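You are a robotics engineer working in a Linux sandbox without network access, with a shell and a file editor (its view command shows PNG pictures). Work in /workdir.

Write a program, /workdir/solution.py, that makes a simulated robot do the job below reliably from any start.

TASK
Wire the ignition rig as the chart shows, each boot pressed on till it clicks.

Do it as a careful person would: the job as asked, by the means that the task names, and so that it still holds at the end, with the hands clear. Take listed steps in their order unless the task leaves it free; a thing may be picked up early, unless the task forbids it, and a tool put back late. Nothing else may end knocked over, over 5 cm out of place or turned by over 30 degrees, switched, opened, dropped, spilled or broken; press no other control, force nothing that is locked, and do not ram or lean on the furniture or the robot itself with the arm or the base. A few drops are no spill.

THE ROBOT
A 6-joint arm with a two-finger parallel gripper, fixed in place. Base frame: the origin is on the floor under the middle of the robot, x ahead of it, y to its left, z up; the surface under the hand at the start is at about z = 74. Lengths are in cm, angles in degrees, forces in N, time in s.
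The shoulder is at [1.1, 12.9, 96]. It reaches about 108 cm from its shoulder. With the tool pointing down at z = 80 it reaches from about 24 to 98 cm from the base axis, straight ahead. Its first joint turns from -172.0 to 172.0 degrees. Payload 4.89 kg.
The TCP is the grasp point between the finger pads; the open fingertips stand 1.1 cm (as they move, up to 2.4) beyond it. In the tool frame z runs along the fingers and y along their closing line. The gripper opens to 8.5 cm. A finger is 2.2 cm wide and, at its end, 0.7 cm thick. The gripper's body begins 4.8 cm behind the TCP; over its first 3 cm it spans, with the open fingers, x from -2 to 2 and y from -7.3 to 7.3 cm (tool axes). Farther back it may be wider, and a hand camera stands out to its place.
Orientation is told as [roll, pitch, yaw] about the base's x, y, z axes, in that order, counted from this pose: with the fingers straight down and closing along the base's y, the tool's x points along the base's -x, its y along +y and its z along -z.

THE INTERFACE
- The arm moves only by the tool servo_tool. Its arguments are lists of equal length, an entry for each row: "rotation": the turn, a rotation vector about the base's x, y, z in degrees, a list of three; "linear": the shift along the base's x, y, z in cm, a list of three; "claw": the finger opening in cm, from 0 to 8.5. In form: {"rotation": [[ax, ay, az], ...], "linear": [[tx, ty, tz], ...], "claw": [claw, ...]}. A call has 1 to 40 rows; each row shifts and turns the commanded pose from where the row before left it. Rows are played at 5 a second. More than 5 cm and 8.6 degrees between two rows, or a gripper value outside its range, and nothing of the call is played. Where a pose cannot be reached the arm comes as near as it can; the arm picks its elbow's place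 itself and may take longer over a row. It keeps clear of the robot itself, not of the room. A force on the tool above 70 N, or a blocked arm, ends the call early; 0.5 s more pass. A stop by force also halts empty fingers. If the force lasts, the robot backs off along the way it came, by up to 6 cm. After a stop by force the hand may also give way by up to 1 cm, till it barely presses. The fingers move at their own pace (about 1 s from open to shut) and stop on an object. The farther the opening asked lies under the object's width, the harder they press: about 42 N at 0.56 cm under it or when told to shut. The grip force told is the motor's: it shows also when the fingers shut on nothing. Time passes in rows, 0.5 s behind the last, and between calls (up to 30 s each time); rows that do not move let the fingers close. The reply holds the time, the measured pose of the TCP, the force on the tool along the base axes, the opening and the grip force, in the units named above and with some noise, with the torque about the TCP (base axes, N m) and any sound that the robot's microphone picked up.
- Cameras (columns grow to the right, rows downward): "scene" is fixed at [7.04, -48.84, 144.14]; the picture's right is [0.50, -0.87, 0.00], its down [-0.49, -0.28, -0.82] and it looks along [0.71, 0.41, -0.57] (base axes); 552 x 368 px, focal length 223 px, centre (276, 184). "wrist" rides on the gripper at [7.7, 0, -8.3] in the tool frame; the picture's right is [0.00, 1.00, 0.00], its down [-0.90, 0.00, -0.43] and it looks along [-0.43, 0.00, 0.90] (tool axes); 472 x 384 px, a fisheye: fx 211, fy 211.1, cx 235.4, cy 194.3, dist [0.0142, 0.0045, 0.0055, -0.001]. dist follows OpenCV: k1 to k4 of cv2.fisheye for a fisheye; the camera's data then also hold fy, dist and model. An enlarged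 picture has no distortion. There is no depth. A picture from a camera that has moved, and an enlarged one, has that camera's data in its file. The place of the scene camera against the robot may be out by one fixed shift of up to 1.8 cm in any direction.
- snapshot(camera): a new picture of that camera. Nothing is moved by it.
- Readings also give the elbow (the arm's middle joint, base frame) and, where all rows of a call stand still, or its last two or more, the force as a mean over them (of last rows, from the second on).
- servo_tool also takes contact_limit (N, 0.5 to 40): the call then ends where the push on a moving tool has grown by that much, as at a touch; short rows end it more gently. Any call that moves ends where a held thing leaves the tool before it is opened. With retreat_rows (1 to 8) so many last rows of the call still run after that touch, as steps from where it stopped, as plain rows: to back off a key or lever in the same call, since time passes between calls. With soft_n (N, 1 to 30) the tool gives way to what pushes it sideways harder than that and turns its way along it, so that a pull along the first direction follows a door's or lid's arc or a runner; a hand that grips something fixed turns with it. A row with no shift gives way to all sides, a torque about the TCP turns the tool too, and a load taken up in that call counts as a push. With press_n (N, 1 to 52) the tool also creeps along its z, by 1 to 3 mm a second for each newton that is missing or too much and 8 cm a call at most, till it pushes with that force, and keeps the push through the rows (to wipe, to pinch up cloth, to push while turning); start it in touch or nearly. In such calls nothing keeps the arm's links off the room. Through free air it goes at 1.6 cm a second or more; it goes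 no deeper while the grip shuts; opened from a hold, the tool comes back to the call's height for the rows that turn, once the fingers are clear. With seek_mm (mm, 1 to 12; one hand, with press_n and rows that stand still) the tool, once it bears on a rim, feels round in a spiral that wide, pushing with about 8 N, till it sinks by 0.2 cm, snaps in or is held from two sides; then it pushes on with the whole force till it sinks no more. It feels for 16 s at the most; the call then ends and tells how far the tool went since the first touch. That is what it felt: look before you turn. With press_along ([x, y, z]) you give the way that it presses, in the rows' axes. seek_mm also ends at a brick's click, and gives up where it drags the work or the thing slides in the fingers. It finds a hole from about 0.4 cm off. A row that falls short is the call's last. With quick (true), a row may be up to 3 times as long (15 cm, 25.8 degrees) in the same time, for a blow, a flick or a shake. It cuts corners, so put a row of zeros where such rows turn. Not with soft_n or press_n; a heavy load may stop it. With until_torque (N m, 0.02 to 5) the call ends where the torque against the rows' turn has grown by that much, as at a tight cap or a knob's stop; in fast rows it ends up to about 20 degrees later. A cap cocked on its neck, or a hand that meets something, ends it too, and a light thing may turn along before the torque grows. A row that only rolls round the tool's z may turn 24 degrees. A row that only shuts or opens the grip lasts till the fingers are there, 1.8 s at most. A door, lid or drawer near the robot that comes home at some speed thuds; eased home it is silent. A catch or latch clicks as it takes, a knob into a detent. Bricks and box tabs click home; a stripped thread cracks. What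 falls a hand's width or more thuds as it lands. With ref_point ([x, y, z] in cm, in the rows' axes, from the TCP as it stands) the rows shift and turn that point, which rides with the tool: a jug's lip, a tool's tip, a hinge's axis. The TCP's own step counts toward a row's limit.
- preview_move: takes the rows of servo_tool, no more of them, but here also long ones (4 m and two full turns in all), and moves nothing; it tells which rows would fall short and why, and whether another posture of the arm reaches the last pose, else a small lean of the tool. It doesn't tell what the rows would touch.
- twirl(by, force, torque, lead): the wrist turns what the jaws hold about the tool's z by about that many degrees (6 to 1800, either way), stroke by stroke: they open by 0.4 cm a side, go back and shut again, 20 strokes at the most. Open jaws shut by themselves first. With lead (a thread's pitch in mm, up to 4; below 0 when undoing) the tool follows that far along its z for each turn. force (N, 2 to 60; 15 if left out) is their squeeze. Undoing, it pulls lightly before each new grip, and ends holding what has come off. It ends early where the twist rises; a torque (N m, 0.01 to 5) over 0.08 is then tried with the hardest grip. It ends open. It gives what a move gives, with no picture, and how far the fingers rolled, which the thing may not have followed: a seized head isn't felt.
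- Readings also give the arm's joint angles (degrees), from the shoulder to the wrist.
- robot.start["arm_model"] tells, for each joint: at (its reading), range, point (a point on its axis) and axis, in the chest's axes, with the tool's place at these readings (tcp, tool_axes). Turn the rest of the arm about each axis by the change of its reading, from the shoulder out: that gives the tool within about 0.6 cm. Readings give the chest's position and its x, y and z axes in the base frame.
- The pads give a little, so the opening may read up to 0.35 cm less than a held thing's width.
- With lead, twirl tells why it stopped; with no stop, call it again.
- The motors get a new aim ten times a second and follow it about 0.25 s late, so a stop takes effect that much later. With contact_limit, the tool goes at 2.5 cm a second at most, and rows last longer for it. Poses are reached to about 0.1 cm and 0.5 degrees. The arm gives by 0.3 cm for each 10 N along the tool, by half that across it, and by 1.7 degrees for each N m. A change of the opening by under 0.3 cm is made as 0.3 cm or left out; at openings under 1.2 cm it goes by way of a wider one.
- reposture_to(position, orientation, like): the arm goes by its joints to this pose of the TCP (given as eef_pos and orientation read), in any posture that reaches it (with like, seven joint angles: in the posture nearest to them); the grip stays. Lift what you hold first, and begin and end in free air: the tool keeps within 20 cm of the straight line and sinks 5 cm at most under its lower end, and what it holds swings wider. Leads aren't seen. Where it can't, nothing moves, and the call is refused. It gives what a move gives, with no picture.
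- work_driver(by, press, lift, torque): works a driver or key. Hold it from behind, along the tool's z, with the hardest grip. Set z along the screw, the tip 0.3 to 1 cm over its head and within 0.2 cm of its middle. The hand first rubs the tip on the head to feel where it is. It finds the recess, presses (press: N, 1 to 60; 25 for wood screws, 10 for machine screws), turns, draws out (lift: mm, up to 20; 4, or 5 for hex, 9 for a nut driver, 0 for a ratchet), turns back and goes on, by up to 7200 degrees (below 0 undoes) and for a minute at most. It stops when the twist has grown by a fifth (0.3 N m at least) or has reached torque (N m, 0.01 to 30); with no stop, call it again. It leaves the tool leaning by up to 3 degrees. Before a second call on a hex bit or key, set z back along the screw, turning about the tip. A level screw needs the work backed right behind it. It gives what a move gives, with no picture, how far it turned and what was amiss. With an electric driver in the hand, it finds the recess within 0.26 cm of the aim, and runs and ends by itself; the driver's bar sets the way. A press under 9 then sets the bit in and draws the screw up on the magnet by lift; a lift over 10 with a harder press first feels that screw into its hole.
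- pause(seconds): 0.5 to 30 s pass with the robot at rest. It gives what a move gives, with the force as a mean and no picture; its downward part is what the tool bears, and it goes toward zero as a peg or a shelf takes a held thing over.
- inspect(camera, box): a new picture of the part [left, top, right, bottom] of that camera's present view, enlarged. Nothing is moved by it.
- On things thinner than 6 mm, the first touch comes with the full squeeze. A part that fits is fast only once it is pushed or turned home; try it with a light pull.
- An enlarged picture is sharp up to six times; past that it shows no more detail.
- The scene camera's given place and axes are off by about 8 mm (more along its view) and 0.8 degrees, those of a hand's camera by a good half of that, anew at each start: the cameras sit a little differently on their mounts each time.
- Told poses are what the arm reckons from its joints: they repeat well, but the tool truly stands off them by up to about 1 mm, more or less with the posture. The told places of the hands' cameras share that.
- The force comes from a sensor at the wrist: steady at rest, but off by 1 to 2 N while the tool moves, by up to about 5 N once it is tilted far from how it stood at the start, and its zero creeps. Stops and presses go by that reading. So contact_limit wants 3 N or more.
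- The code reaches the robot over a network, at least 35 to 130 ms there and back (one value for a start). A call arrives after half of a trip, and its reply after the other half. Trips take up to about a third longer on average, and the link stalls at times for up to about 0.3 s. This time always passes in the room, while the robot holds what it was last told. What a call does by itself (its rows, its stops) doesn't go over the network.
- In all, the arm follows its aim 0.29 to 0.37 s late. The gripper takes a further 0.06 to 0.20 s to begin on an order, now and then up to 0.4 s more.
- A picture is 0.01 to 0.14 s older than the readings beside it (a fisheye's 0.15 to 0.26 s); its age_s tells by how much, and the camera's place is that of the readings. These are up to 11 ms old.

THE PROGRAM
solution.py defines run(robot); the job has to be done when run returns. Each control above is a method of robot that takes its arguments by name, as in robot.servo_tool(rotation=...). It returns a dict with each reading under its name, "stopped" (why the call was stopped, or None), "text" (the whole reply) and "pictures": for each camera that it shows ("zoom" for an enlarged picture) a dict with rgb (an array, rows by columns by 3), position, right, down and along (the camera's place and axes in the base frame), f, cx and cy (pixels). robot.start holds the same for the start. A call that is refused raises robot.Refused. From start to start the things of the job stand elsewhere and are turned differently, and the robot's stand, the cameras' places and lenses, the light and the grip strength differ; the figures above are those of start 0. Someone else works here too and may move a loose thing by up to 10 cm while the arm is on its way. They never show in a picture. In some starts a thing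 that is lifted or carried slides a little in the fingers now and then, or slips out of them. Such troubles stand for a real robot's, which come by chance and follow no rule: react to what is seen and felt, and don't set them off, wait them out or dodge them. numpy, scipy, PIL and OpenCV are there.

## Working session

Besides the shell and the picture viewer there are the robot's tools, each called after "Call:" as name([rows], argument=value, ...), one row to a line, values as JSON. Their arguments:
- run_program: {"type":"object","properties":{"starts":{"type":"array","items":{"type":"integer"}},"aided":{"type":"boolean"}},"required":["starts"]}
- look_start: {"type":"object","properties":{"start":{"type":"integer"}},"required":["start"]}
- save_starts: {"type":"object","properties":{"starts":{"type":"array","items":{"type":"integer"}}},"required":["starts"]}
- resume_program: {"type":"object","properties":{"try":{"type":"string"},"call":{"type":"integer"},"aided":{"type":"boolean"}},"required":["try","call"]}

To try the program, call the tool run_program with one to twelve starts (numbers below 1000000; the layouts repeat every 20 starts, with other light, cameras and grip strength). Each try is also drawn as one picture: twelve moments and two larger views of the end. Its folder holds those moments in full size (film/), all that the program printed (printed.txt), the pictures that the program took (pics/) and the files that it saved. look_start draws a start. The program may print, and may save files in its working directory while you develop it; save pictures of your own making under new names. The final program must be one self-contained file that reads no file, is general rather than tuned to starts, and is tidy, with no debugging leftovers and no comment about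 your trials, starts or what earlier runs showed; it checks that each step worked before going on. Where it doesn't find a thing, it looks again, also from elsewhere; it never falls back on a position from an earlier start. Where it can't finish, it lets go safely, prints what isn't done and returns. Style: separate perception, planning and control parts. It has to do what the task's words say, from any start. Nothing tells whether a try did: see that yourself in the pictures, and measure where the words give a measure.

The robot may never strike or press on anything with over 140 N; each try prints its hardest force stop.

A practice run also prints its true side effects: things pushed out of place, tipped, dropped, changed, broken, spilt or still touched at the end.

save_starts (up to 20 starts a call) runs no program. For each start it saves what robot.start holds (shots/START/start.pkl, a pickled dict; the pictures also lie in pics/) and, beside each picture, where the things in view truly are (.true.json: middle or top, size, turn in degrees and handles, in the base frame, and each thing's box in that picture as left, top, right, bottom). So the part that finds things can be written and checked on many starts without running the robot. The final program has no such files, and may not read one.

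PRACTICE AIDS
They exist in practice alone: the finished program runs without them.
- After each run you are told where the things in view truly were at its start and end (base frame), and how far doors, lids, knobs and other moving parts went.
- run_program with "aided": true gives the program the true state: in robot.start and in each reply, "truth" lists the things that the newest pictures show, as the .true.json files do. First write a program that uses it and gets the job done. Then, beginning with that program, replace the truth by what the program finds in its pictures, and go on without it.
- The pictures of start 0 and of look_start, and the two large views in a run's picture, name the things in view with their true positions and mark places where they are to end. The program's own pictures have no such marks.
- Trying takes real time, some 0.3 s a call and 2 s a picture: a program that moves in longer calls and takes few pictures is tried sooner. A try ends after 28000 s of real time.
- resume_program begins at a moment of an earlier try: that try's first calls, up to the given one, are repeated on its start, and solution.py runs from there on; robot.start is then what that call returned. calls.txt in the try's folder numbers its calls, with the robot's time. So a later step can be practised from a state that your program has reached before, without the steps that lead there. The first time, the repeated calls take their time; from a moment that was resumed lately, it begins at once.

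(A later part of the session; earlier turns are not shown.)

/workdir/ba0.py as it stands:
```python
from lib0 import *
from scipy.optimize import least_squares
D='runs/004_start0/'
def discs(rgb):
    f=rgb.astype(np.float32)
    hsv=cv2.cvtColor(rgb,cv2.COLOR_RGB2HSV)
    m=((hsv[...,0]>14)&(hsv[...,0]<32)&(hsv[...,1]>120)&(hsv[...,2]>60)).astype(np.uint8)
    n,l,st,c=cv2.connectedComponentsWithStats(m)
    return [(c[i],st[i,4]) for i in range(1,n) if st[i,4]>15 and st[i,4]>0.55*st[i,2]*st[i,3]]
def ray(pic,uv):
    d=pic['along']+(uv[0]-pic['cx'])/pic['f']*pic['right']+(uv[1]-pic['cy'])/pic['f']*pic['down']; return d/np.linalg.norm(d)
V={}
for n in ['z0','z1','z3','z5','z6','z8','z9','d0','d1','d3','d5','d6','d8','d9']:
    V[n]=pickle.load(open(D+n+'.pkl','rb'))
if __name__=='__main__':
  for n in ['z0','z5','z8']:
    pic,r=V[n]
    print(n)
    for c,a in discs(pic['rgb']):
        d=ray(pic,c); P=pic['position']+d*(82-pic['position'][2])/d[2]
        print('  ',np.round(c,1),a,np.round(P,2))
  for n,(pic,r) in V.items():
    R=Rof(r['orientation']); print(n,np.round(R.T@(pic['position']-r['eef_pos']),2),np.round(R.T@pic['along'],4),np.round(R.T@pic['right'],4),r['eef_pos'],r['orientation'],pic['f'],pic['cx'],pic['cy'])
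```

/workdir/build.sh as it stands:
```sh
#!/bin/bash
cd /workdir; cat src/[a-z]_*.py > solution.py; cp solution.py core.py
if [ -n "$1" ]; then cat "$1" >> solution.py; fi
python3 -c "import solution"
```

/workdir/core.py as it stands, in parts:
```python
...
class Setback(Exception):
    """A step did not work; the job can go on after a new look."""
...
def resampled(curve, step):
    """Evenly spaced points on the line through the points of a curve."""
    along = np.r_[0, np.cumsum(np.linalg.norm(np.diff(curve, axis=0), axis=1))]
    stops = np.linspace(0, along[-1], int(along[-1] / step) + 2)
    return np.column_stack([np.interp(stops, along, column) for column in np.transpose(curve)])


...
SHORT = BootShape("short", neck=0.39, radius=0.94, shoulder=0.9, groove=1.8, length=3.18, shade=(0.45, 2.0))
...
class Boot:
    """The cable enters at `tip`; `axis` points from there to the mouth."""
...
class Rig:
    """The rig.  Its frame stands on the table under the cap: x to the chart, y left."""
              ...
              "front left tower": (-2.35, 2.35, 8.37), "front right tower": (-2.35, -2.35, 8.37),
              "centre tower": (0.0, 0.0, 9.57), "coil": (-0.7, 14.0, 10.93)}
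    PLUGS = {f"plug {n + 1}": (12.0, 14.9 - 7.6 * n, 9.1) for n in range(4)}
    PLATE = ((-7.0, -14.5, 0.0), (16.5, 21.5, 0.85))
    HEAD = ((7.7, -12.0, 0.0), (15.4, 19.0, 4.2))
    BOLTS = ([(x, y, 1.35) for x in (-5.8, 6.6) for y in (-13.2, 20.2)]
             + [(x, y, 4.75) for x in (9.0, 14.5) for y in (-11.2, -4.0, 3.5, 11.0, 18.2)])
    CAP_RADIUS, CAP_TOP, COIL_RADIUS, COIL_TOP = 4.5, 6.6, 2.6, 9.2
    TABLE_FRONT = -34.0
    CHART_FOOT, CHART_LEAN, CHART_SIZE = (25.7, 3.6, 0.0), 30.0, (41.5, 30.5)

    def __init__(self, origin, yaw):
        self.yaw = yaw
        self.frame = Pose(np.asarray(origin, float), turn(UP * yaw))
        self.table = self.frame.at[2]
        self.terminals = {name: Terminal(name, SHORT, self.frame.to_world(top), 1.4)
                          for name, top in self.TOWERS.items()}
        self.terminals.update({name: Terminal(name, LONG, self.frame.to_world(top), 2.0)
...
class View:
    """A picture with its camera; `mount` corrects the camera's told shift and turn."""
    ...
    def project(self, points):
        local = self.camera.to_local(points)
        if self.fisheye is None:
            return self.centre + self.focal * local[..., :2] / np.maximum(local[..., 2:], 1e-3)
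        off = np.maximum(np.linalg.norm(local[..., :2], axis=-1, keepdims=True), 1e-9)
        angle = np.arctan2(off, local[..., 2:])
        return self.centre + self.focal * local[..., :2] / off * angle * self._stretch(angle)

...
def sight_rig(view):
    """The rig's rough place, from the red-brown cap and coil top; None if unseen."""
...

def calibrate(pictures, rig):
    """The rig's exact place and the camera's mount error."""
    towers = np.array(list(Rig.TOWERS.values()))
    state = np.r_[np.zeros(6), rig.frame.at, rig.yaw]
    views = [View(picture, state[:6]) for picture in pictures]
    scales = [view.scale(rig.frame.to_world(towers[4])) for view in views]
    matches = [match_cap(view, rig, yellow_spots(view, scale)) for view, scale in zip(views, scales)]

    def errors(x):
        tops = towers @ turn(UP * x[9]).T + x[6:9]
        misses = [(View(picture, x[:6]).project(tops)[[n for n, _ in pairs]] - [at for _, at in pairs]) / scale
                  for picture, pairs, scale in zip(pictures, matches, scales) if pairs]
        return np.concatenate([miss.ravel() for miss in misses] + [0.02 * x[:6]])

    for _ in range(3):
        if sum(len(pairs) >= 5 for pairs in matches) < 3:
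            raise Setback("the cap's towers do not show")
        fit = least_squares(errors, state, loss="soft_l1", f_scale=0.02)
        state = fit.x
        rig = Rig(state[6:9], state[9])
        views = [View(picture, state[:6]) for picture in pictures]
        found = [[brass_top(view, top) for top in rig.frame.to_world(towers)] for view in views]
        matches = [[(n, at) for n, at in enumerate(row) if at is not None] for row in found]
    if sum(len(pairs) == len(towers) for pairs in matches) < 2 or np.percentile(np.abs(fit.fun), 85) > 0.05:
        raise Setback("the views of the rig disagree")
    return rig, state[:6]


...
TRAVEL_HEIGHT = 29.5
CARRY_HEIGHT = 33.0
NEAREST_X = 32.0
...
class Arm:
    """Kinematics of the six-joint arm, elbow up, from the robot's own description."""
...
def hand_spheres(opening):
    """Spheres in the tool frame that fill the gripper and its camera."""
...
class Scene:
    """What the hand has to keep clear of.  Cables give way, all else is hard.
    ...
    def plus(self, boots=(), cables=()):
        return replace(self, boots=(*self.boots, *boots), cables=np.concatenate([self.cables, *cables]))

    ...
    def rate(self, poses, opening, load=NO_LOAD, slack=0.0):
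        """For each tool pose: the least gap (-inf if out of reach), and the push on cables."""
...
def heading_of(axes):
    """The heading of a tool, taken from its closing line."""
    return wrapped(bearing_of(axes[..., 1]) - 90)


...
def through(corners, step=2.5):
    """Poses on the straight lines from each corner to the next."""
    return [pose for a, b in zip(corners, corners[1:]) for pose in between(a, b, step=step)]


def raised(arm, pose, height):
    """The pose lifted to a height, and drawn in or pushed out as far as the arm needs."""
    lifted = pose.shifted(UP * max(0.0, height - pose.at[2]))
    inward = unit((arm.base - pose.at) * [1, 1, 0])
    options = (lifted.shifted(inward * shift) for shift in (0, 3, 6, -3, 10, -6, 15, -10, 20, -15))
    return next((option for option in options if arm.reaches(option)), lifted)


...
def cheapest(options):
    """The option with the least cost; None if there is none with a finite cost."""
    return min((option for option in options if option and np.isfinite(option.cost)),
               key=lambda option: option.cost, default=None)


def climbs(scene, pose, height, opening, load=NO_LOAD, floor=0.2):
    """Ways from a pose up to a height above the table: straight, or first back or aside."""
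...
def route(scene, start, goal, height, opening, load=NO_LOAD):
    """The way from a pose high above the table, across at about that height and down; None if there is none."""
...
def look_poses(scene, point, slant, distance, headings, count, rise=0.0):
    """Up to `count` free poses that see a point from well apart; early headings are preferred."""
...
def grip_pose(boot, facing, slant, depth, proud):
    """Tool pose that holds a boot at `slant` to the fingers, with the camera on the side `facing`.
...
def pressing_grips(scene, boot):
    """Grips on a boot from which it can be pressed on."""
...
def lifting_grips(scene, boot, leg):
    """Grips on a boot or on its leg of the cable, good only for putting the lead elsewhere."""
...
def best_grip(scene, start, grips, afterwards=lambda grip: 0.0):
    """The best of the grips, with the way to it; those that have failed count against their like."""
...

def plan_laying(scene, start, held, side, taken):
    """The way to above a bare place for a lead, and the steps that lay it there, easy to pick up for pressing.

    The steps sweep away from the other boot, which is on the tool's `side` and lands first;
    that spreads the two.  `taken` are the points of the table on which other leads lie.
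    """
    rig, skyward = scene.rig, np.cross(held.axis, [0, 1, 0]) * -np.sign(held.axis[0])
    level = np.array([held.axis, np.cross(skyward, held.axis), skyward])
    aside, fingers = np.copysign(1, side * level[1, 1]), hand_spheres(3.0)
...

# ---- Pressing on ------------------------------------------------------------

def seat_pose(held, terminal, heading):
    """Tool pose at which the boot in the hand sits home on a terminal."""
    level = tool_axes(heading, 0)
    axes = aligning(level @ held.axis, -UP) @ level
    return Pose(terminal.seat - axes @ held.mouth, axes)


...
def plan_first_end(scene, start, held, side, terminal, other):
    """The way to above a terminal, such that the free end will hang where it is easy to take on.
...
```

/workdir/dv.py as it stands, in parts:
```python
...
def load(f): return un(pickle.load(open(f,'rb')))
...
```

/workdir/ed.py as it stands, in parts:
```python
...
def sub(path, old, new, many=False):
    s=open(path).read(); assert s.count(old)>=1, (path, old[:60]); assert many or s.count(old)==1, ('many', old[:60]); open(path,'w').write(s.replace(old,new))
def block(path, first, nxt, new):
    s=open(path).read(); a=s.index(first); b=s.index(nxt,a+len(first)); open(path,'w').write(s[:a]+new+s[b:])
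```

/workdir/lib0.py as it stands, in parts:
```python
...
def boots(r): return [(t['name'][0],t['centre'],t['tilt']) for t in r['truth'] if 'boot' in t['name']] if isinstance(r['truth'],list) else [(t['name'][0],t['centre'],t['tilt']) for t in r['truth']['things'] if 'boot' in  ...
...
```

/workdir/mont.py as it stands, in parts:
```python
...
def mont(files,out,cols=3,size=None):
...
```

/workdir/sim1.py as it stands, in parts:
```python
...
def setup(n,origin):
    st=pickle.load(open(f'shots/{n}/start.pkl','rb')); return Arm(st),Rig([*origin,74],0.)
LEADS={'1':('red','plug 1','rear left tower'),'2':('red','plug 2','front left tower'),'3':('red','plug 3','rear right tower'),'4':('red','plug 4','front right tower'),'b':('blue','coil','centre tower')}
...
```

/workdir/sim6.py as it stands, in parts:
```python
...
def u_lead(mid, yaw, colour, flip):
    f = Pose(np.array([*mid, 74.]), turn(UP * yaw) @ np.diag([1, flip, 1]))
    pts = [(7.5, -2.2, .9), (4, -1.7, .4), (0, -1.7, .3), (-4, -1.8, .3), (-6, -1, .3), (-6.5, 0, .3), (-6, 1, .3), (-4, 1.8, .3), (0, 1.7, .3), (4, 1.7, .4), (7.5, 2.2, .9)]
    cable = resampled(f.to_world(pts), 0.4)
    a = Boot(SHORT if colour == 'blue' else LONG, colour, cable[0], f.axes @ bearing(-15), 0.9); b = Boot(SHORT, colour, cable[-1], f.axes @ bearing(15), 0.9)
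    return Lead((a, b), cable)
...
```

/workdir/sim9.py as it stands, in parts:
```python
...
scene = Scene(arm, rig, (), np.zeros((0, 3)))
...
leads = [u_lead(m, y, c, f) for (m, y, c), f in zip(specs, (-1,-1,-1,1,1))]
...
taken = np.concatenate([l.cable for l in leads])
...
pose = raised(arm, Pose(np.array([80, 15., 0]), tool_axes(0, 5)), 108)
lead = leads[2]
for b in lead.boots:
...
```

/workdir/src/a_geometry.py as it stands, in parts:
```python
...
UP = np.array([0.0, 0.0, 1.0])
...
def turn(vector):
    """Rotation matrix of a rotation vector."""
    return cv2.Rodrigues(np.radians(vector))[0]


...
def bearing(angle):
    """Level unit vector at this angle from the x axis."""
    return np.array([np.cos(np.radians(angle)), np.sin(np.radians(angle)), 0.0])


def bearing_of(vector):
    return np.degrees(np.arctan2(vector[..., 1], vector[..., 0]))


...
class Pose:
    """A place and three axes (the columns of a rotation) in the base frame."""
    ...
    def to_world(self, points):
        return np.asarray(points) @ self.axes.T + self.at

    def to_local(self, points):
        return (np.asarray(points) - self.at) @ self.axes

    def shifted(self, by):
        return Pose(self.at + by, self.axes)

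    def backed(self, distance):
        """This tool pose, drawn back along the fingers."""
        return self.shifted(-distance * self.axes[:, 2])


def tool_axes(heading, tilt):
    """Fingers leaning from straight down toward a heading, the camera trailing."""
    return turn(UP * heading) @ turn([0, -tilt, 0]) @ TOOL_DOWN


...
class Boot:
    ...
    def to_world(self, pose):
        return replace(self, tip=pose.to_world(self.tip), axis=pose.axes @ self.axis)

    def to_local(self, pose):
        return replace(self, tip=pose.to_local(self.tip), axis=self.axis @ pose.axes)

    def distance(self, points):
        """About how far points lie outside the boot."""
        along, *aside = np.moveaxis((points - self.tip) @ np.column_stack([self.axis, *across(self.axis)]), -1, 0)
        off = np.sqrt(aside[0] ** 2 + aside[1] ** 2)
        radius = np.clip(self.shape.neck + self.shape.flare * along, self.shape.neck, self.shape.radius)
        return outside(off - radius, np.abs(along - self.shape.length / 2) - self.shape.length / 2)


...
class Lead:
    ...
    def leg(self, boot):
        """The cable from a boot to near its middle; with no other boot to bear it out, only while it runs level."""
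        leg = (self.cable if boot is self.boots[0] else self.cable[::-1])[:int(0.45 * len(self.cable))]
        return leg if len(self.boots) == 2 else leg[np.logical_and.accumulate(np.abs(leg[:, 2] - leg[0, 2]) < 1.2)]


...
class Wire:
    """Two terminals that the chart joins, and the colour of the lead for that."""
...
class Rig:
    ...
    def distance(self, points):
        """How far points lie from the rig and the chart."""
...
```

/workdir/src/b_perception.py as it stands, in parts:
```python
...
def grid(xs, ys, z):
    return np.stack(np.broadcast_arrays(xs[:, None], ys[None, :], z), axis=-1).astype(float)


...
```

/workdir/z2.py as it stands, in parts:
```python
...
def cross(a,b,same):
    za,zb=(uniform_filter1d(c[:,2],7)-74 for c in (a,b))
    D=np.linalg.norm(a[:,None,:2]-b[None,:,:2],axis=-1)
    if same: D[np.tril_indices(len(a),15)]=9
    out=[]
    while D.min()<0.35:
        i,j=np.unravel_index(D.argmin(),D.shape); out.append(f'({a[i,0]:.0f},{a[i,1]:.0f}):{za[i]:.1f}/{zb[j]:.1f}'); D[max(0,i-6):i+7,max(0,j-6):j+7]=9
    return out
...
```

```bash
cd /workdir && cat > sim10.py <<'EOF'
exec(open('sim9.py').read().split("lead = leads[2]")[0])
lead = leads[2]; b = lead.boots[1]
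grip = best_grip(full, pose, lifting_grips(full, b, lead.leg(b)))
top = cheapest(climbs(scene, grip.pose, TRAVEL_HEIGHT, grip.width, floor=-5)).poses[-1]
held, side, start = grip.held, grip.pose.to_local(lead.cable)[:, 1].mean(), top
rig, skyward = scene.rig, np.cross(held.axis, [0, 1, 0]) * -np.sign(held.axis[0])
level = np.array([held.axis, np.cross(skyward, held.axis), skyward])
aside, fingers = np.copysign(1, side * level[1, 1]), hand_spheres(3.0)
height = max(held.shape.radius + 0.3, 0.3 - np.min((fingers[:, :3] - held.tip) @ skyward - fingers[:, 3]))
others = cKDTree(taken[:, :2])
print('aside', aside)
for x, y, heading in product(range(-24, 13, 6), range(-39, 46, 6), range(-180, 180, 30)):
    place = Pose(rig.frame.to_world([x, y, 0]), turn(UP * heading))
    area = place.to_world(grid(np.arange(-14.0, 7, 4), aside * np.arange(-4.0, 13, 4), held.shape.radius))
    gap = min(others.query(area[..., :2])[0].min() - 3, rig.distance(area).min())
    if gap > 2 and area[..., 0].min() > max(NEAREST_X, rig.frame.at[0] + rig.TABLE_FRONT):
        goal = Pose(place.to_world(height * UP - level @ held.tip), place.axes @ level)
        steps = [goal.shifted(place.axes @ step) for step in ([0, 8 * aside, 6], [0, 6 * aside, 1.2], [0, 0, 0])]
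        lying = [replace(held, tip=held.shape.radius * UP, axis=bearing(swing)).to_world(place) for swing in (-25, 0, 25)]
        later = [grip_pose(boot, UP, 31, 0.5, 0.8).backed(back) for boot in lying for back in (1, 8)]
        print(place.at[:2].round(), heading, round(gap, 1), scene.rate(later, 3.0)[0].round(1), scene.rate(steps, 3.0)[0].round(1), bool(route(scene, start, steps[0], TRAVEL_HEIGHT, 3.0)))
EOF
python3 sim10.py | cut -c1-150 | head -90
```

```text
[('short', array([60.6, 14.6, 74.9])), ('short', array([55.5, 13.6, 74.9]))]
[('long', array([70.9,  8.5, 74.9])), ('short', array([65.6,  9. , 74.9]))]
[('long', array([84.8,  5.9, 74.9])), ('short', array([80.3,  8.8, 74.9]))]
[('long', array([ 59.7, -31.8,  74.9])), ('short', array([ 54.3, -31.1,  74.9]))]
[('long', array([ 75.9, -32.4,  74.9])), ('short', array([ 70.9, -30.3,  74.9]))]
aside 1.0
[ 38. -22.] -90 3.3 [-inf  4.7 -inf -inf -inf -inf] [6.9 2.1 0.9] True
[ 38. -16.] -90 5.0 [ 1.1  4.7 -inf -inf -inf -inf] [6.9 2.1 0.9] True
[ 38. -10.] -90 5.0 [ 1.1  4.7 -inf  4.7 -inf -inf] [6.9 2.1 0.9] True
[38. -4.] -90 5.0 [ 1.1  4.7  1.1  4.7 -inf -inf] [6.9 2.1 0.9] True
[38.  2.] -90 2.9 [ 1.1  4.7  1.1  4.7 -inf -inf] [6.9 2.1 0.9] True
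[38.  8.] -90 2.3 [ 1.1  4.7  1.1  4.7 -inf  4.7] [6.9 2.1 0.9] True
[ 44. -52.] 150 2.9 [ 1.1 -inf  1.1 -inf  1.1  4.7] [6.9 2.1 0.9] True
[ 74. -52.] -150 2.6 [-inf -inf -inf -inf -inf -inf] [-inf  2.1  0.9] False
```

```bash
cd /workdir && cat ortho.py | head -30; cat mont.py | head -20; python3 - <<'EOF'
import json
for n in range(20):
    th = json.load(open(f'shots/{n}/pics/000_wrist.true.json'))['things'] + json.load(open(f'shots/{n}/pics/000_scene.true.json'))['things']
    print(n, sorted({(t['name'], *t['centre'][:2]) for t in th if 'lead' not in t['name'] and 'boot' not in t['name']}), len({tuple(t['centre']) for t in th if 'lead' in t['name']}))
EOF
```

```text
from ba0 import *
def corr(pic,e):
    Rc=np.c_[pic['right'],pic['down'],pic['along']]
    R2=Rc@Rot.from_rotvec(e[3:]).as_matrix()
    q=dict(pic); q['position']=pic['position']+Rc@e[:3]; q['right'],q['down'],q['along']=R2.T
    return q
def ortho(pic,O,U,Vv,ur,vr,k,grid=1,gain=1.5):
    us=np.arange(ur[0],ur[1],1/k); vs=np.arange(vr[1],vr[0],-1/k)
    uu,vv=np.meshgrid(us,vs); P=np.array(O)+uu[...,None]*np.array(U)+vv[...,None]*np.array(Vv)
    uv=project(pic,P.reshape(-1,3)).reshape(*uu.shape,2).astype(np.float32)
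    im=cv2.remap(pic['rgb'],uv[...,0],uv[...,1],cv2.INTER_CUBIC)[:,:,::-1].copy()
    im=np.clip(im*gain,0,255).astype(np.uint8)
    ov=im.copy()
    for u in np.arange(np.ceil(ur[0]),ur[1],grid):
        x=int(round((u-ur[0])*k)); cv2.line(ov,(x,0),(x,im.shape[0]),(0,255,255),1); cv2.putText(im,f'{u:g}',(x+2,12),0,0.4,(0,255,255))
    for v in np.arange(np.ceil(vr[0]),vr[1],grid):
        y=int(round((vr[1]-v)*k)); cv2.line(ov,(0,y),(im.shape[1],y),(0,255,255),1); cv2.putText(im,f'{v:g}',(2,y-2),0,0.4,(0,255,255))
    return cv2.addWeighted(im,0.75,ov,0.25,0)
if __name__=='__main__':
    e=np.load('e0.npy')
    L=lambda n: corr(pickle.load(open(D+n+'.pkl','rb'))[0],e)
    def tri(obs):
        A=np.zeros((3,3));b=np.zeros(3)
        for n,uv in obs:
            p=L(n); d=ray(p,uv); M=np.eye(3)-np.outer(d,d); A+=M; b+=M@p['position']
        return np.round(np.linalg.solve(A,b),2)
    k=472/560
    print('plug3 tip',tri([('d2',((865-560)*k,475*k)),('p4',((1403-1120)*k,(831-560)*k))]))
    print('plug2 tip',tri([('p2',((839-560)*k,(910-560)*k)),('p4',((1486-1120)*k,(936-560)*k))]))
    print('plug4 tip',tri([('d2',((604-560)*k,475*k)),('p4',((1247-1120)*k,(641-560)*k))]))
import sys, cv2, numpy as np
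def mont(files,out,cols=3,size=None):
    ims=[cv2.imread(f) if isinstance(f,str) else f for f in files]
    H=max(i.shape[0] for i in ims); W=max(i.shape[1] for i in ims)
    if size: W=H=size
    o=[]
    for i,f in zip(ims,files):
        if size:
            k=min(W/i.shape[1],H/i.shape[0]); i=cv2.resize(i,None,fx=k,fy=k,interpolation=cv2.INTER_CUBIC if k>1 else cv2.INTER_AREA)[:H,:W]
        c=np.zeros((H,W,3),np.uint8); c[:i.shape[0],:i.shape[1]]=i
        if isinstance(f,str): cv2.putText(c,f.split('/')[-1][:-4],(3,14),0,0.5,(0,255,255),1)
        o.append(c)
    while len(o)%cols: o.append(o[0]*0)
    cv2.imwrite(out,np.vstack([np.hstack(o[i:i+cols]) for i in range(0,len(o),cols)]))
if __name__=='__main__':
    mont(sys.argv[4:],sys.argv[1],int(sys.argv[2]),int(sys.argv[3]) or None)
0 [] 5
1 [] 5
2 [] 5
3 [] 5
4 [] 5
5 [] 5
6 [] 5
7 [] 5
8 [] 5
9 [] 5
10 [] 5
11 [] 5
12 [] 5
13 [] 5
14 [] 5
15 [] 5
16 [] 5
17 [] 5
18 [] 5
19 [] 5
```

```bash
cd /workdir && cat > t40.py <<'EOF'
import pickle
from core import *
from mont import mont
ims = []
for n in range(20):
    d = pickle.load(open(f'shots/{n}/start.pkl', 'rb'))
    v = View(d['pictures']['scene'], np.zeros(6))
    k = 2.2
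    xs, ys = np.arange(120, 0, -1 / k), np.arange(80, -80, -1 / k)
    P = np.stack([*np.meshgrid(xs, ys, indexing='ij'), np.full((len(xs), len(ys)), 74.)], -1)
    uv = v.project(P).astype(np.float32)
    im = cv2.remap(d['pictures']['scene']['rgb'], uv[..., 0], uv[..., 1], cv2.INTER_LINEAR)[..., ::-1].copy()
    for x in range(20, 120, 20): cv2.line(im, (0, int((120 - x) * k)), (8, int((120 - x) * k)), (0, 255, 255)); cv2.putText(im, str(x), (10, int((120 - x) * k) + 4), 0, 0.3, (0, 255, 255))
    for y in range(-60, 80, 20):
        cv2.line(im, (int((80 - y) * k), 0), (int((80 - y) * k), im.shape[0]), (0, 255, 255) if abs(y) == 60 else (90, 120, 120)); cv2.putText(im, str(y), (int((80 - y) * k) - 8, im.shape[0] - 4), 0, 0.3, (0, 255, 255))
    cv2.putText(im, str(n), (300, 15), 0, 0.5, (0, 255, 255))
    ims.append(im)
mont(ims, 'm1.png', 4)
EOF
python3 t40.py
```

```text
(no output)
```

View /workdir/m1.png

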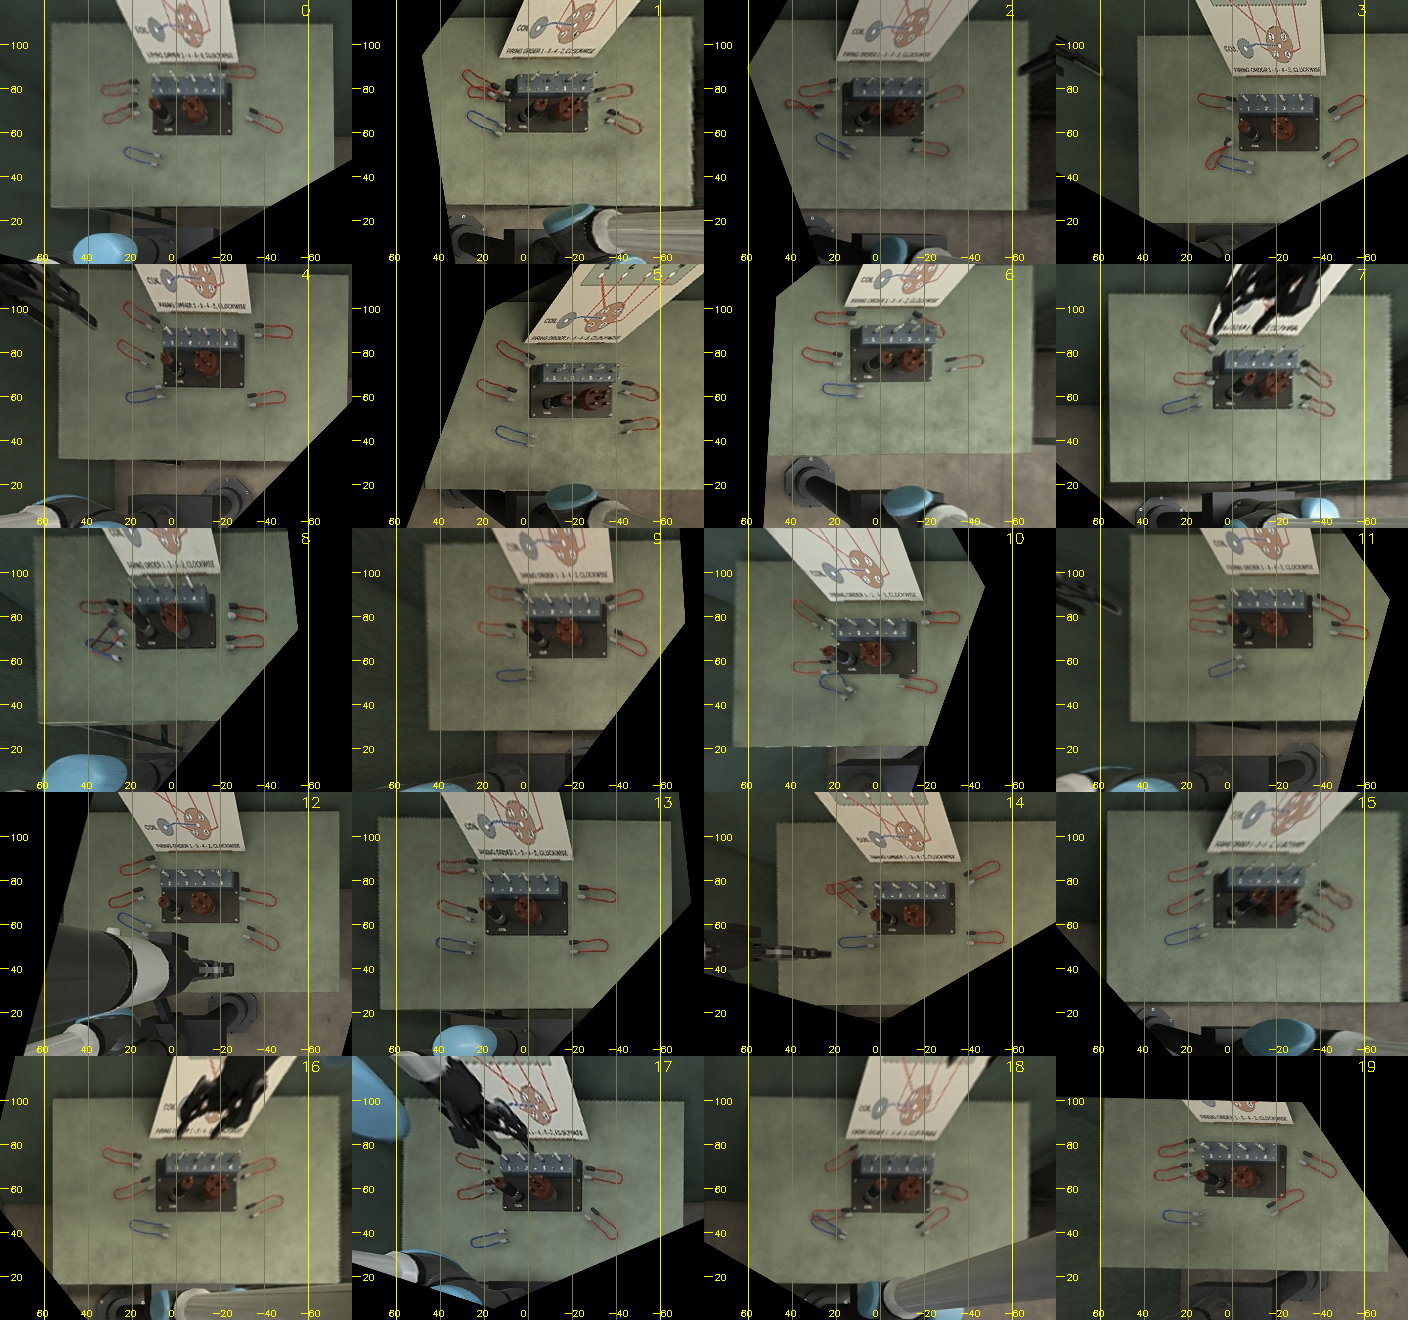

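```bash
cd /workdir && cat ed.py && cp -r src src_v3 && cat > e_lay.py <<'EOF'
from ed import *
sub(G, "    TABLE_FRONT = -34.0\n", "    TABLE_FRONT, TABLE_RIGHT, TABLE_LEFT = -34.0, -53.0, 63.0\n")
block(P, "def plan_laying(", "# ---- Pressing on", '''def bare_places(scene, boot, aside, taken):
    """(gap, pose) for each place on the table where a lead has room, and is easy to pick up for pressing.

    The boot lies along the pose's x, the rest of the lead behind it and `aside`.
    `taken` are the points of the table on which other leads lie.
    """
    rig, others = scene.rig, cKDTree(np.vstack([taken[:, :2], [[-999, 0]]]))
    patch = grid(np.arange(-14.0, 7, 4), aside * np.arange(-4.0, 13, 4), boot.shape.radius).reshape(-1, 3)
    lying = [replace(boot, tip=boot.shape.radius * UP, axis=bearing(swing)) for swing in (-25, 0, 25)]
    for x, y, heading in product(range(-24, 13, 6), range(-45, 58, 6), range(-120, 121, 30)):
        place = Pose(rig.frame.to_world([x, y, 0]), turn(UP * heading))
        area = place.to_world(patch)
        sideways = rig.frame.to_local(np.vstack([area, place.to_world([-20, 0, 0])]))[:, 1]
        if (area[:, 0].min() < max(NEAREST_X, rig.frame.at[0] + rig.TABLE_FRONT)
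                or sideways.min() < rig.TABLE_RIGHT or sideways.max() > rig.TABLE_LEFT):
            continue
        gap = min(others.query(area[:, :2])[0].min() - 3, rig.distance(area).min())
        later = [grip_pose(laid.to_world(place), UP, 31, 0.5, 0.8).backed(back) for laid in lying for back in (1, 8)]
        if gap > 2 and scene.rate(later, 3.0)[0].min() > 0.3:
            yield gap, place


def plan_laying(scene, start, held, side, taken):
    """The way to above a bare place for a lead, and the steps that lay it there.

    The steps sweep away from the other boot, which is on the tool's `side` and lands first; that spreads the two.
    """
    rig, skyward = scene.rig, np.cross(held.axis, [0, 1, 0]) * -np.sign(held.axis[0])
    level = np.array([held.axis, np.cross(skyward, held.axis), skyward])
    aside, fingers = np.copysign(1, side * level[1, 1]), hand_spheres(3.0)
    height = max(held.shape.radius + 0.3, 0.3 - np.min((fingers[:, :3] - held.tip) @ skyward - fingers[:, 3]))

    def cost(option):
        gap, place = option
        crosses = rig.distance(np.linspace(start.at, place.at, 20) * [1, 1, 0] + UP * (rig.table + 5)).min() < 1
        return 0.05 * np.linalg.norm(place.at - start.at) + 0.4 * max(0, 8 - gap) + 2 * crosses

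    for _, place in sorted(bare_places(scene, held, aside, taken), key=cost):
        goal = Pose(place.to_world(height * UP - level @ held.tip), place.axes @ level)
        steps = [goal.shifted(place.axes @ step) for step in ([0, 8 * aside, 6], [0, 6 * aside, 1.2], [0, 0, 0])]
        way = scene.rate(steps, 3.0)[0].min() > 0.3 and route(scene, start, steps[0], TRAVEL_HEIGHT, 3.0)
        if way:
            return way.poses, through(steps, 1.0)
    raise Setback("there is no room to lay a lead down")


''')
EOF
PYTHONPATH=. python3 e_lay.py && ./build.sh && cat > sim11.py <<'EOF'
import pickle, sys, time, json
from core import *
arm = Arm(pickle.load(open('shots/17/start.pkl', 'rb')))
def layout(n):
    d = pickle.load(open(f'shots/{n}/start.pkl', 'rb'))
    rig = sight_rig(View(d['pictures']['scene'], np.zeros(6)))
    th = json.load(open(f'shots/{n}/pics/000_scene.true.json'))['things']
    pts = []
    for t in th:
        if 'corners' in t:
            c = np.array(t['corners']); pts.append(resampled(np.vstack([c, c[:1]]), 0.5))
    return rig, np.concatenate(pts)
if __name__ == '__main__':
  for n in range(20):
    rig, taken = layout(n)
    if rig is None: print(n, None); continue
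    at = rig.frame.at; rig = Rig([56.7 + 5 * round((at[0] - 56.7) / 5), -3.4 + 5 * round((at[1] + 3.4) / 5), 74], 0)
    scene = Scene(arm, rig, (), np.zeros((0, 3)))
    out = []
    for aside in (1, -1):
        t = time.time()
        ps = list(bare_places(scene, Boot(SHORT, 'red', np.zeros(3), bearing(0)), aside, taken))
        old = [p for g, p in ps if -40 < rig.frame.to_local(p.at)[1] < 46]
        out.append((len(ps), len(old)))
    print(n, at.round(1), rig.frame.at, out, round(time.time() - t, 1), flush=True)
EOF
python3 sim11.py
```

```text
P='src/c_planning.py'; J='src/e_job.py'; B='src/b_perception.py'; G='src/a_geometry.py'; C='src/d_control.py'
def sub(path, old, new, many=False):
    s=open(path).read(); assert s.count(old)>=1, (path, old[:60]); assert many or s.count(old)==1, ('many', old[:60]); open(path,'w').write(s.replace(old,new))
def block(path, first, nxt, new):
    s=open(path).read(); a=s.index(first); b=s.index(nxt,a+len(first)); open(path,'w').write(s[:a]+new+s[b:])
0 [ 62.5 -13.   74. ] [ 61.7 -13.4  74. ] [(9, 6), (15, 14)] 0.6
1 [65. -9. 74.] [66.7 -8.4 74. ] [(28, 22), (20, 15)] 0.7
2 [63.  -1.5 74. ] [61.7 -3.4 74. ] [(10, 3), (11, 6)] 0.6
3 [ 56.5 -26.5  74. ] [ 56.7 -28.4  74. ] [(2, 0), (4, 4)] 0.6
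4 [ 68.5 -18.   74. ] [ 66.7 -18.4  74. ] [(16, 10), (9, 5)] 0.7
5 None
6 [72.  -5.5 74. ] [71.7 -3.4 74. ] [(27, 18), (30, 21)] 0.8
7 None
8 None
9 [ 65. -23.  74.] [ 66.7 -23.4  74. ] [(15, 11), (14, 12)] 0.7
10 [59.5 -4.5 74. ] [61.7 -3.4 74. ] [(5, 2), (10, 9)] 0.7
11 [ 70. -24.  74.] [ 71.7 -23.4  74. ] [(18, 11), (19, 14)] 0.7
12 [ 66.  -16.5  74. ] [ 66.7 -18.4  74. ] [(10, 3), (9, 9)] 0.7
13 None
14 [ 61. -22.  74.] [ 61.7 -23.4  74. ] [(1, 0), (4, 4)] 0.6
15 None
16 [ 54. -10.  74.] [51.7 -8.4 74. ] [(4, 1), (5, 1)] 0.5
17 [ 54.  -12.5  74. ] [ 51.7 -13.4  74. ] [(4, 1), (5, 5)] 0.5
18 [53.5 -6.  74. ] [51.7 -8.4 74. ] [(0, 0), (0, 0)] 0.5
19 [ 61.5 -12.5  74. ] [ 61.7 -13.4  74. ] [(5, 4), (9, 9)] 0.6
```

```bash
cd /workdir && cat > sim12.py <<'EOF'
from sim11 import *
RIGS = {0:(61.7,-13.4),1:(66.7,-8.4),2:(61.7,-3.4),3:(56.7,-28.4),4:(66.7,-18.4),5:(56.7,-28.4),6:(71.7,-3.4),7:(61.7,-13.4),8:(71.7,-3.4),9:(66.7,-23.4),10:(61.7,-3.4),11:(71.7,-23.4),12:(66.7,-18.4),13:(61.7,-3.4),14:(61.7,-23.4),15:(66.7,-18.4),16:(56.7,-8.4),17:(56.7,-13.4),18:(56.7,-8.4),19:(61.7,-13.4)}
def places(scene, boot, aside, taken, xs, ys, hs):
    rig, others = scene.rig, cKDTree(np.vstack([taken[:, :2], [[-999, 0]]]))
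    patch = grid(np.arange(-14.0, 7, 4), aside * np.arange(-4.0, 13, 4), boot.shape.radius).reshape(-1, 3)
    lying = [replace(boot, tip=boot.shape.radius * UP, axis=bearing(swing)) for swing in (-25, 0, 25)]
    for x, y, heading in product(xs, ys, hs):
        place = Pose(rig.frame.to_world([x, y, 0]), turn(UP * heading))
        area = place.to_world(patch)
        loc = rig.frame.to_local(np.vstack([area, place.to_world([-20, 0, 0])]))
        if (area[:, 0].min() < max(NEAREST_X, rig.frame.at[0] + rig.TABLE_FRONT) or loc[:, 1].min() < rig.TABLE_RIGHT or loc[:, 1].max() > rig.TABLE_LEFT or loc[:, 0].max() > 36): continue
        g1, g2 = others.query(area[:, :2])[0].min() - 3, rig.distance(area).min()
        if g1 < -2 or g2 < 1: continue
        later = [grip_pose(laid.to_world(place), UP, 31, 0.5, 0.8).backed(back) for laid in lying for back in (1, 8)]
        ok = (scene.rate(later, 3.0)[0].reshape(3, 2).min(axis=1) > 0.3)
        yield x, y, heading, g1, g2, ok.all(), ok[1]
if __name__ == '__main__':
  for n in range(20):
    _, taken = layout(n)
    rig = Rig([*RIGS[n], 74], 0); scene = Scene(arm, rig, (), np.zeros((0, 3)))
    out = []
    for aside in (1, -1):
        t = time.time()
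        R = np.array(list(places(scene, Boot(SHORT, 'red', np.zeros(3), bearing(0)), aside, taken, range(-24, 31, 6), range(-45, 58, 6), range(-120, 121, 30))), float)
        x, y, h, g1, g2, al, mid = R.T
        g = np.minimum(g1, g2)
        out.append([int(v.sum()) for v in ((g > 2) * al * (x <= 12), (g > 2) * al, (g > 0) * al * (x <= 12), (g > -1.5) * al * (x <= 12), (g > 2) * mid * (x <= 12), (g > -1.5) * al)])
    print(n, out, round(time.time() - t, 1), flush=True)
EOF
python3 sim12.py
```

```text
0 [[9, 9, 15, 18, 19, 18], [15, 15, 22, 24, 20, 24]] 0.6
1 [[28, 28, 42, 50, 44, 50], [20, 20, 34, 40, 39, 40]] 0.8
2 [[10, 10, 16, 29, 25, 29], [11, 11, 23, 36, 28, 36]] 0.7
3 [[2, 2, 5, 10, 3, 10], [4, 5, 6, 11, 6, 12]] 0.6
4 [[16, 16, 24, 31, 20, 31], [9, 9, 16, 32, 18, 32]] 0.7
5 [[3, 3, 3, 7, 5, 8], [4, 5, 8, 8, 8, 10]] 0.5
6 [[27, 27, 45, 49, 52, 49], [30, 30, 40, 50, 51, 51]] 0.8
7 [[0, 0, 4, 4, 2, 4], [4, 4, 5, 9, 7, 11]] 0.6
8 [[13, 13, 23, 30, 18, 30], [6, 6, 19, 24, 11, 24]] 0.7
9 [[15, 15, 22, 30, 24, 30], [14, 14, 22, 31, 26, 31]] 0.7
10 [[5, 5, 18, 24, 18, 24], [10, 10, 20, 30, 17, 30]] 0.7
11 [[18, 18, 30, 37, 29, 37], [19, 19, 30, 38, 33, 38]] 0.7
12 [[10, 10, 14, 19, 16, 19], [9, 9, 13, 20, 13, 20]] 0.7
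13 [[0, 0, 0, 1, 3, 1], [1, 1, 3, 5, 3, 5]] 0.6
14 [[1, 1, 2, 7, 2, 7], [4, 4, 10, 12, 6, 13]] 0.6
15 [[10, 10, 18, 24, 16, 24], [10, 10, 18, 24, 19, 24]] 0.8
16 [[5, 5, 10, 11, 13, 11], [6, 6, 8, 12, 13, 12]] 0.6
17 [[5, 6, 6, 8, 6, 9], [6, 7, 7, 13, 8, 15]] 0.6
18 [[0, 0, 3, 5, 6, 7], [0, 2, 10, 13, 11, 16]] 0.7
19 [[5, 5, 9, 15, 12, 15], [9, 9, 18, 22, 12, 24]] 0.7
```

```bash
cd /workdir && cat > e_lay2.py <<'EOF'
from ed import *
block(P, "def bare_places(", "def plan_laying(", '''def laying_places(scene, boot, aside, taken):
    """(cost, pose) for the places on the table to lay a lead; cheap where it has room and is easy to pick up.

    The boot lies along the pose's x, the rest of the lead behind it and `aside`.
    `taken` are the points of the table on which other leads lie.
    """
    rig, others = scene.rig, cKDTree(np.vstack([taken[:, :2], [[-999, 0]]]))
    patch = grid(np.arange(-14.0, 7, 4), aside * np.arange(-4.0, 13, 4), boot.shape.radius).reshape(-1, 3)
    lying = [replace(boot, tip=boot.shape.radius * UP, axis=bearing(swing)) for swing in (0, -25, 25)]
    for x, y, heading in product(range(-24, 13, 4), range(-44, 57, 4), range(-120, 121, 30)):
        place = Pose(rig.frame.to_world([x, y, 0]), turn(UP * heading))
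        area = place.to_world(patch)
        sideways = rig.frame.to_local(np.vstack([area, place.to_world([-20, 0, 0])]))[:, 1]
        if (area[:, 0].min() < max(NEAREST_X, rig.frame.at[0] + rig.TABLE_FRONT)
                or sideways.min() < rig.TABLE_RIGHT or sideways.max() > rig.TABLE_LEFT
                or (to_rig := rig.distance(area).min()) < 1):
            continue
        gap = min(others.query(area[:, :2])[0].min() - 3, to_rig)
        later = [grip_pose(laid.to_world(place), UP, 31, 0.5, 0.8).backed(back) for laid in lying for back in (1, 8)]
        blocked = scene.rate(later, 3.0)[0] < 0.3
        if not blocked[:2].any():
            yield 0.4 * max(0, 8 - gap) + 2 * max(0, 2 - gap) + 2 * blocked.sum(), place


''')
block(P, "    def cost(option):\n        gap, place", "        goal = Pose(place.to_world(height", '''    def total(option):
        cost, place = option
        crosses = rig.distance(np.linspace(start.at, place.at, 20) * [1, 1, 0] + UP * (rig.table + 5)).min() < 1
        return cost + 0.05 * np.linalg.norm(place.at - start.at) + 2 * crosses

    for _, place in sorted(laying_places(scene, held, aside, taken), key=total):
''')
EOF
PYTHONPATH=. python3 e_lay2.py && ./build.sh && cat > sim13.py <<'EOF'
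from sim12 import *
from sim6 import u_lead
def case(n):
    _, taken = layout(n)
    rig = Rig([*RIGS[n], 74], 0); T = rig.terminals; scene = Scene(arm, rig, (), np.zeros((0, 3)))
    wire = Wire('red', (T['plug 1'], T['rear left tower']))
    th = [t for t in json.load(open(f'shots/{n}/pics/000_scene.true.json'))['things'] if 'corners' in t]
    out, seen = [], set()
    for t, aside in product(th, (1, -1)):
        c = np.array(t['centre']); h = bearing_of(rig.frame.at - c)
        start = raised(arm, Pose(c, tool_axes(h + 180 if abs(h) > 100 else h, 0)), 103.5)
        held = Boot(SHORT, 'red', np.array([-1.2, 0, 1.8]), np.array([1., 0, 0]))
        t0 = time.time()
        try: way, steps = plan_laying(scene, start, held, aside, taken)
        except Setback: out.append('NONE'); continue
        t0 = time.time() - t0
        b = held.to_world(steps[-1]); hd = bearing_of(b.axis)
        key = (*rig.frame.to_local(b.tip)[:2].round().astype(int).tolist(), round(hd), aside)
        if key in seen: continue
        seen.add(key)
        side = steps[-1].axes[:, 1] * aside
        mid = b.tip - 7.5 * b.axis + 2.2 * side
        flip = np.sign(side @ bearing(hd + 90))
        lead = u_lead(mid[:2], hd, 'red', -flip)
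        gap = cKDTree(taken[:, :2]).query(lead.cable[:, :2])[0].min()
        middle = np.array([*mid[:2], 74.3]); pose = cheapest(climbs(scene, steps[-1].backed(5), TRAVEL_HEIGHT, 3.0, floor=-5)).poses[-1]
        poses = look_poses(scene, middle, 30, 28, (0, 90, -90, 45, -45, 135, -135, 30, -30), 3)
        msg = f'{key} g{gap:.0f} t{t0:.0f} '
        for p in poses:
            if not route(scene, pose, p, TRAVEL_HEIGHT, 3.0): msg += 'NOROUTE '
            pose = p
        full = scene.plus(lead.boots, [lead.cable, taken])
        grip = best_grip(full, pose, pressing_grips(full, lead.boots[0]))
        if len(poses) < 3: msg += 'LOOKS '
        if not grip: out.append(msg + 'NOGRIP'); continue
        way = cheapest(climbs(scene, grip.pose, CARRY_HEIGHT, grip.width, floor=-5))
        pose, held = way.poses[-1], grip.held
        goal = raised(arm, Pose(pose.at, seat_pose(held, wire.ends[0], heading_of(pose.axes)).axes), 0)
        if not route(scene, pose, goal, TRAVEL_HEIGHT, grip.width): out.append(msg + 'NOTILT'); continue
        try: plan_first_end(scene, goal, held, grip.pose.to_local(lead.cable)[:, 1].mean(), *wire.ends)
        except Setback: msg += 'NOFIRST '
        out.append(msg + f'c{grip.cost:.1f}')
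    return f'{n}: ' + ' | '.join(out)
if __name__ == '__main__':
    from multiprocessing import Pool
    for s in Pool(2).imap(case, range(20)): print(s, flush=True)
EOF
time python3 sim13.py
```

```text
0: (-24, 4, 90, 1) g18 t2 c0.9 | (-16, 4, 90, -1) g17 t2 c0.9 | (-20, 56, 90, 1) g10 t2 c1.0 | (-12, 56, 90, -1) g9 t2 c1.0 | (-24, -32, 90, 1) g19 t2 c0.9 | (-16, -28, 90, -1) g16 t2 c0.9 | (-24, -28, 90, 1) g19 t2 c0.9
1: (-16, 44, -120, 1) g17 t2 c0.9 | (-20, 48, 90, -1) g16 t2 c1.0 | (-24, -12, 90, 1) g16 t2 c0.9 | (-20, -12, 90, -1) g17 t2 c0.9
2: (-16, 44, -120, 1) g16 t2 c0.9 | (-16, 56, 90, -1) g16 t2 c1.0 | (-8, -40, 0, 1) g15 t2 c1.0 | (-8, -44, 0, -1) g14 t2 c1.0 | (0, -40, 0, 1) g15 t2 c1.0 | (4, -44, 0, -1) g15 t2 c1.0
3: (4, 44, -120, 1) g10 t2 c0.9 | (4, 56, 90, -1) g11 t1 c1.0 | (-4, -40, 0, 1) g13 t2 c1.0 | (-4, -44, 0, -1) g13 t2 c1.0 | (0, -44, 0, -1) g14 t1 c1.0
4: (-20, 44, -120, 1) g13 t2 c0.9 | (-20, 8, 90, -1) g18 t2 c0.9 | (-20, -40, 0, 1) g15 t2 c1.0 | (-20, 4, 90, -1) g16 t2 c0.9
5: (-8, -40, 0, 1) g15 t1 c1.0 | (-8, -44, 0, -1) g14 t1 c1.0 | (-4, -40, 0, 1) g15 t2 c1.0 | (4, -44, 0, -1) g14 t2 c0.9
6: (-20, 56, 90, 1) g15 t2 c1.0 | (-20, -4, 90, -1) g20 t2 c0.9 | (-12, 56, 90, -1) g14 t2 c1.0 | (-20, -36, 0, 1) g19 t2 c1.0 | (-20, -36, 0, -1) g18 t2 c1.0 | (-20, -28, 0, 1) g19 t2 c1.0 | (-20, -20, 90, -1) g19 t2 c0.9
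7: (-24, 16, 90, 1) g19 t2 c1.0 | (-16, 16, 90, -1) g17 t2 c0.9 | (-24, 0, 90, 1) g16 t2 c0.9 | (-16, 0, 90, -1) g13 t2 c0.9
8: (-24, 16, 90, 1) g17 t2 c1.0 | (-20, 12, 90, -1) g21 t2 c0.9 | (-20, -40, 0, 1) g14 t2 c1.0 | (-20, 0, 90, -1) g17 t2 c0.9
9: (-24, 4, 90, 1) g18 t2 c0.9 | (-20, 4, 90, -1) g18 t3 c0.9 | (-16, 56, 90, 1) g7 t3 c1.0 | (-8, 56, 90, -1) g8 t2 c1.0 | (-20, -40, 0, 1) g17 t3 c1.0 | (-20, -8, 90, -1) g17 t2 c0.9
10: (-16, 44, -120, 1) g11 t2 c0.9 | (-16, 52, 90, -1) g11 t2 c1.0 | (-16, 56, 90, -1) g12 t2 c1.0 | (-12, -40, 0, 1) g17 t2 c1.0 | (0, -40, 30, -1) g17 t2 c0.9 | (0, -40, 0, 1) g17 t2 c1.0
11: (-20, 56, 90, 1) g10 t3 c1.0 | (-20, 0, 90, -1) g19 t3 c0.9 | (-12, 56, 90, -1) g10 t3 c1.0 | (-20, -32, 0, 1) g17 t3 c1.0 | (-20, -32, 0, -1) g18 t3 c1.0 | (-20, -24, 0, 1) g18 t3 c1.0 | (-20, -16, 90, -1) g19 t2 c0.9
Still running in the background as job /tmp/bash_jobs.1000/d05b1e8b8d95 (pid 1964).
```

```bash
cat /tmp/bash_jobs.1000/d05b1e8b8d95/stdout | tail -n +13; cat /tmp/bash_jobs.1000/d05b1e8b8d95/stderr; cat /tmp/bash_jobs.1000/d05b1e8b8d95/rc; cd /workdir; grep -n "def laying_places" -A48 src/c_planning.py; pgrep -af sim13
```

```text
12: (-20, 44, -120, 1) g12 t3 c0.9 | (-20, 16, 90, -1) g18 t2 c0.9 | (-16, -40, 0, 1) g12 t3 c1.0 | (-20, 12, 90, -1) g15 t3 c0.9 | (0, -40, 0, 1) g14 t3 c1.0
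13: (-24, 4, 90, 1) g11 t2 c0.9 | (-16, 12, 90, -1) g17 t2 c0.9 | (-16, 4, 90, -1) g10 t2 c0.9
14: (-24, 16, 90, 1) g16 t2 c0.9 | (-16, 16, 90, -1) g15 t2 c0.9 | (-24, 4, 90, 1) g13 t2 c0.9 | (-16, 4, 90, -1) g11 t2 c0.9
15: (-24, 16, 90, 1) g19 t2 c0.9 | (-20, 16, 90, -1) g20 t2 c0.9 | (-20, -40, 0, 1) g19 t3 c1.0 | (-20, 0, 90, -1) g16 t3 c0.9
16: (-20, 56, 90, 1) g15 t2 c1.0 | (-12, 56, 90, -1) g14 t2 c1.0
17: (-8, -40, 0, 1) g14 t2 c1.0 | (-4, -40, 30, -1) g15 t1 c0.9 | (-4, -40, 0, 1) g14 t2 c1.0
18: (0, 48, 120, 1) g6 t2 c1.0 | (8, 52, 120, -1) g6 t1 c0.9 | (-8, -40, 0, 1) g12 t1 c1.0 | (-8, -32, 90, -1) g8 t1 c0.9
19: (-24, 16, 90, 1) g12 t2 c1.0 | (-16, 16, 90, -1) g10 t2 c0.9 | (-12, -40, 0, 1) g18 t2 c1.0 | (-16, -28, 120, -1) g14 t2 c0.9

real	14m28.740s
user	27m56.962s
sys	0m3.151s
0
467:def laying_places(scene, boot, aside, taken):
468-    """(cost, pose) for the places on the table to lay a lead; cheap where it has room and is easy to pick up.
469-
470-    The boot lies along the pose's x, the rest of the lead behind it and `aside`.
471-    `taken` are the points of the table on which other leads lie.
472-    """
473-    rig, others = scene.rig, cKDTree(np.vstack([taken[:, :2], [[-999, 0]]]))
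474-    patch = grid(np.arange(-14.0, 7, 4), aside * np.arange(-4.0, 13, 4), boot.shape.radius).reshape(-1, 3)
475-    lying = [replace(boot, tip=boot.shape.radius * UP, axis=bearing(swing)) for swing in (0, -25, 25)]
476-    for x, y, heading in product(range(-24, 13, 4), range(-44, 57, 4), range(-120, 121, 30)):
477-        place = Pose(rig.frame.to_world([x, y, 0]), turn(UP * heading))
478-        area = place.to_world(patch)
479-        sideways = rig.frame.to_local(np.vstack([area, place.to_world([-20, 0, 0])]))[:, 1]
480-        if (area[:, 0].min() < max(NEAREST_X, rig.frame.at[0] + rig.TABLE_FRONT)
481-                or sideways.min() < rig.TABLE_RIGHT or sideways.max() > rig.TABLE_LEFT
482-                or (to_rig := rig.distance(area).min()) < 1):
483-            continue
484-        gap = min(others.query(area[:, :2])[0].min() - 3, to_rig)
485-        later = [grip_pose(laid.to_world(place), UP, 31, 0.5, 0.8).backed(back) for laid in lying for back in (1, 8)]
486-        blocked = scene.rate(later, 3.0)[0] < 0.3
487-        if not blocked[:2].any():
488-            yield 0.4 * max(0, 8 - gap) + 2 * max(0, 2 - gap) + 2 * blocked.sum(), place
489-
490-
491-def plan_laying(scene, start, held, side, taken):
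492-    """The way to above a bare place for a lead, and the steps that lay it there.
493-
494-    The steps sweep away from the other boot, which is on the tool's `side` and lands first; that spreads the two.
495-    """
496-    rig, skyward = scene.rig, np.cross(held.axis, [0, 1, 0]) * -np.sign(held.axis[0])
497-    level = np.array([held.axis, np.cross(skyward, held.axis), skyward])
498-    aside, fingers = np.copysign(1, side * level[1, 1]), hand_spheres(3.0)
499-    height = max(held.shape.radius + 0.3, 0.3 - np.min((fingers[:, :3] - held.tip) @ skyward - fingers[:, 3]))
500-
501-    def total(option):
502-        cost, place = option
503-        crosses = rig.distance(np.linspace(start.at, place.at, 20) * [1, 1, 0] + UP * (rig.table + 5)).min() < 1
504-        return cost + 0.05 * np.linalg.norm(place.at - start.at) + 2 * crosses
505-
506-    for _, place in sorted(laying_places(scene, held, aside, taken), key=total):
507-        goal = Pose(place.to_world(height * UP - level @ held.tip), place.axes @ level)
508-        steps = [goal.shifted(place.axes @ step) for step in ([0, 8 * aside, 6], [0, 6 * aside, 1.2], [0, 0, 0])]
509-        way = scene.rate(steps, 3.0)[0].min() > 0.3 and route(scene, start, steps[0], TRAVEL_HEIGHT, 3.0)
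510-        if way:
511-            return way.poses, through(steps, 1.0)
512-    raise Setback("there is no room to lay a lead down")
513-
514-
515-# ---- Pressing on ------------------------------------------------------------
```

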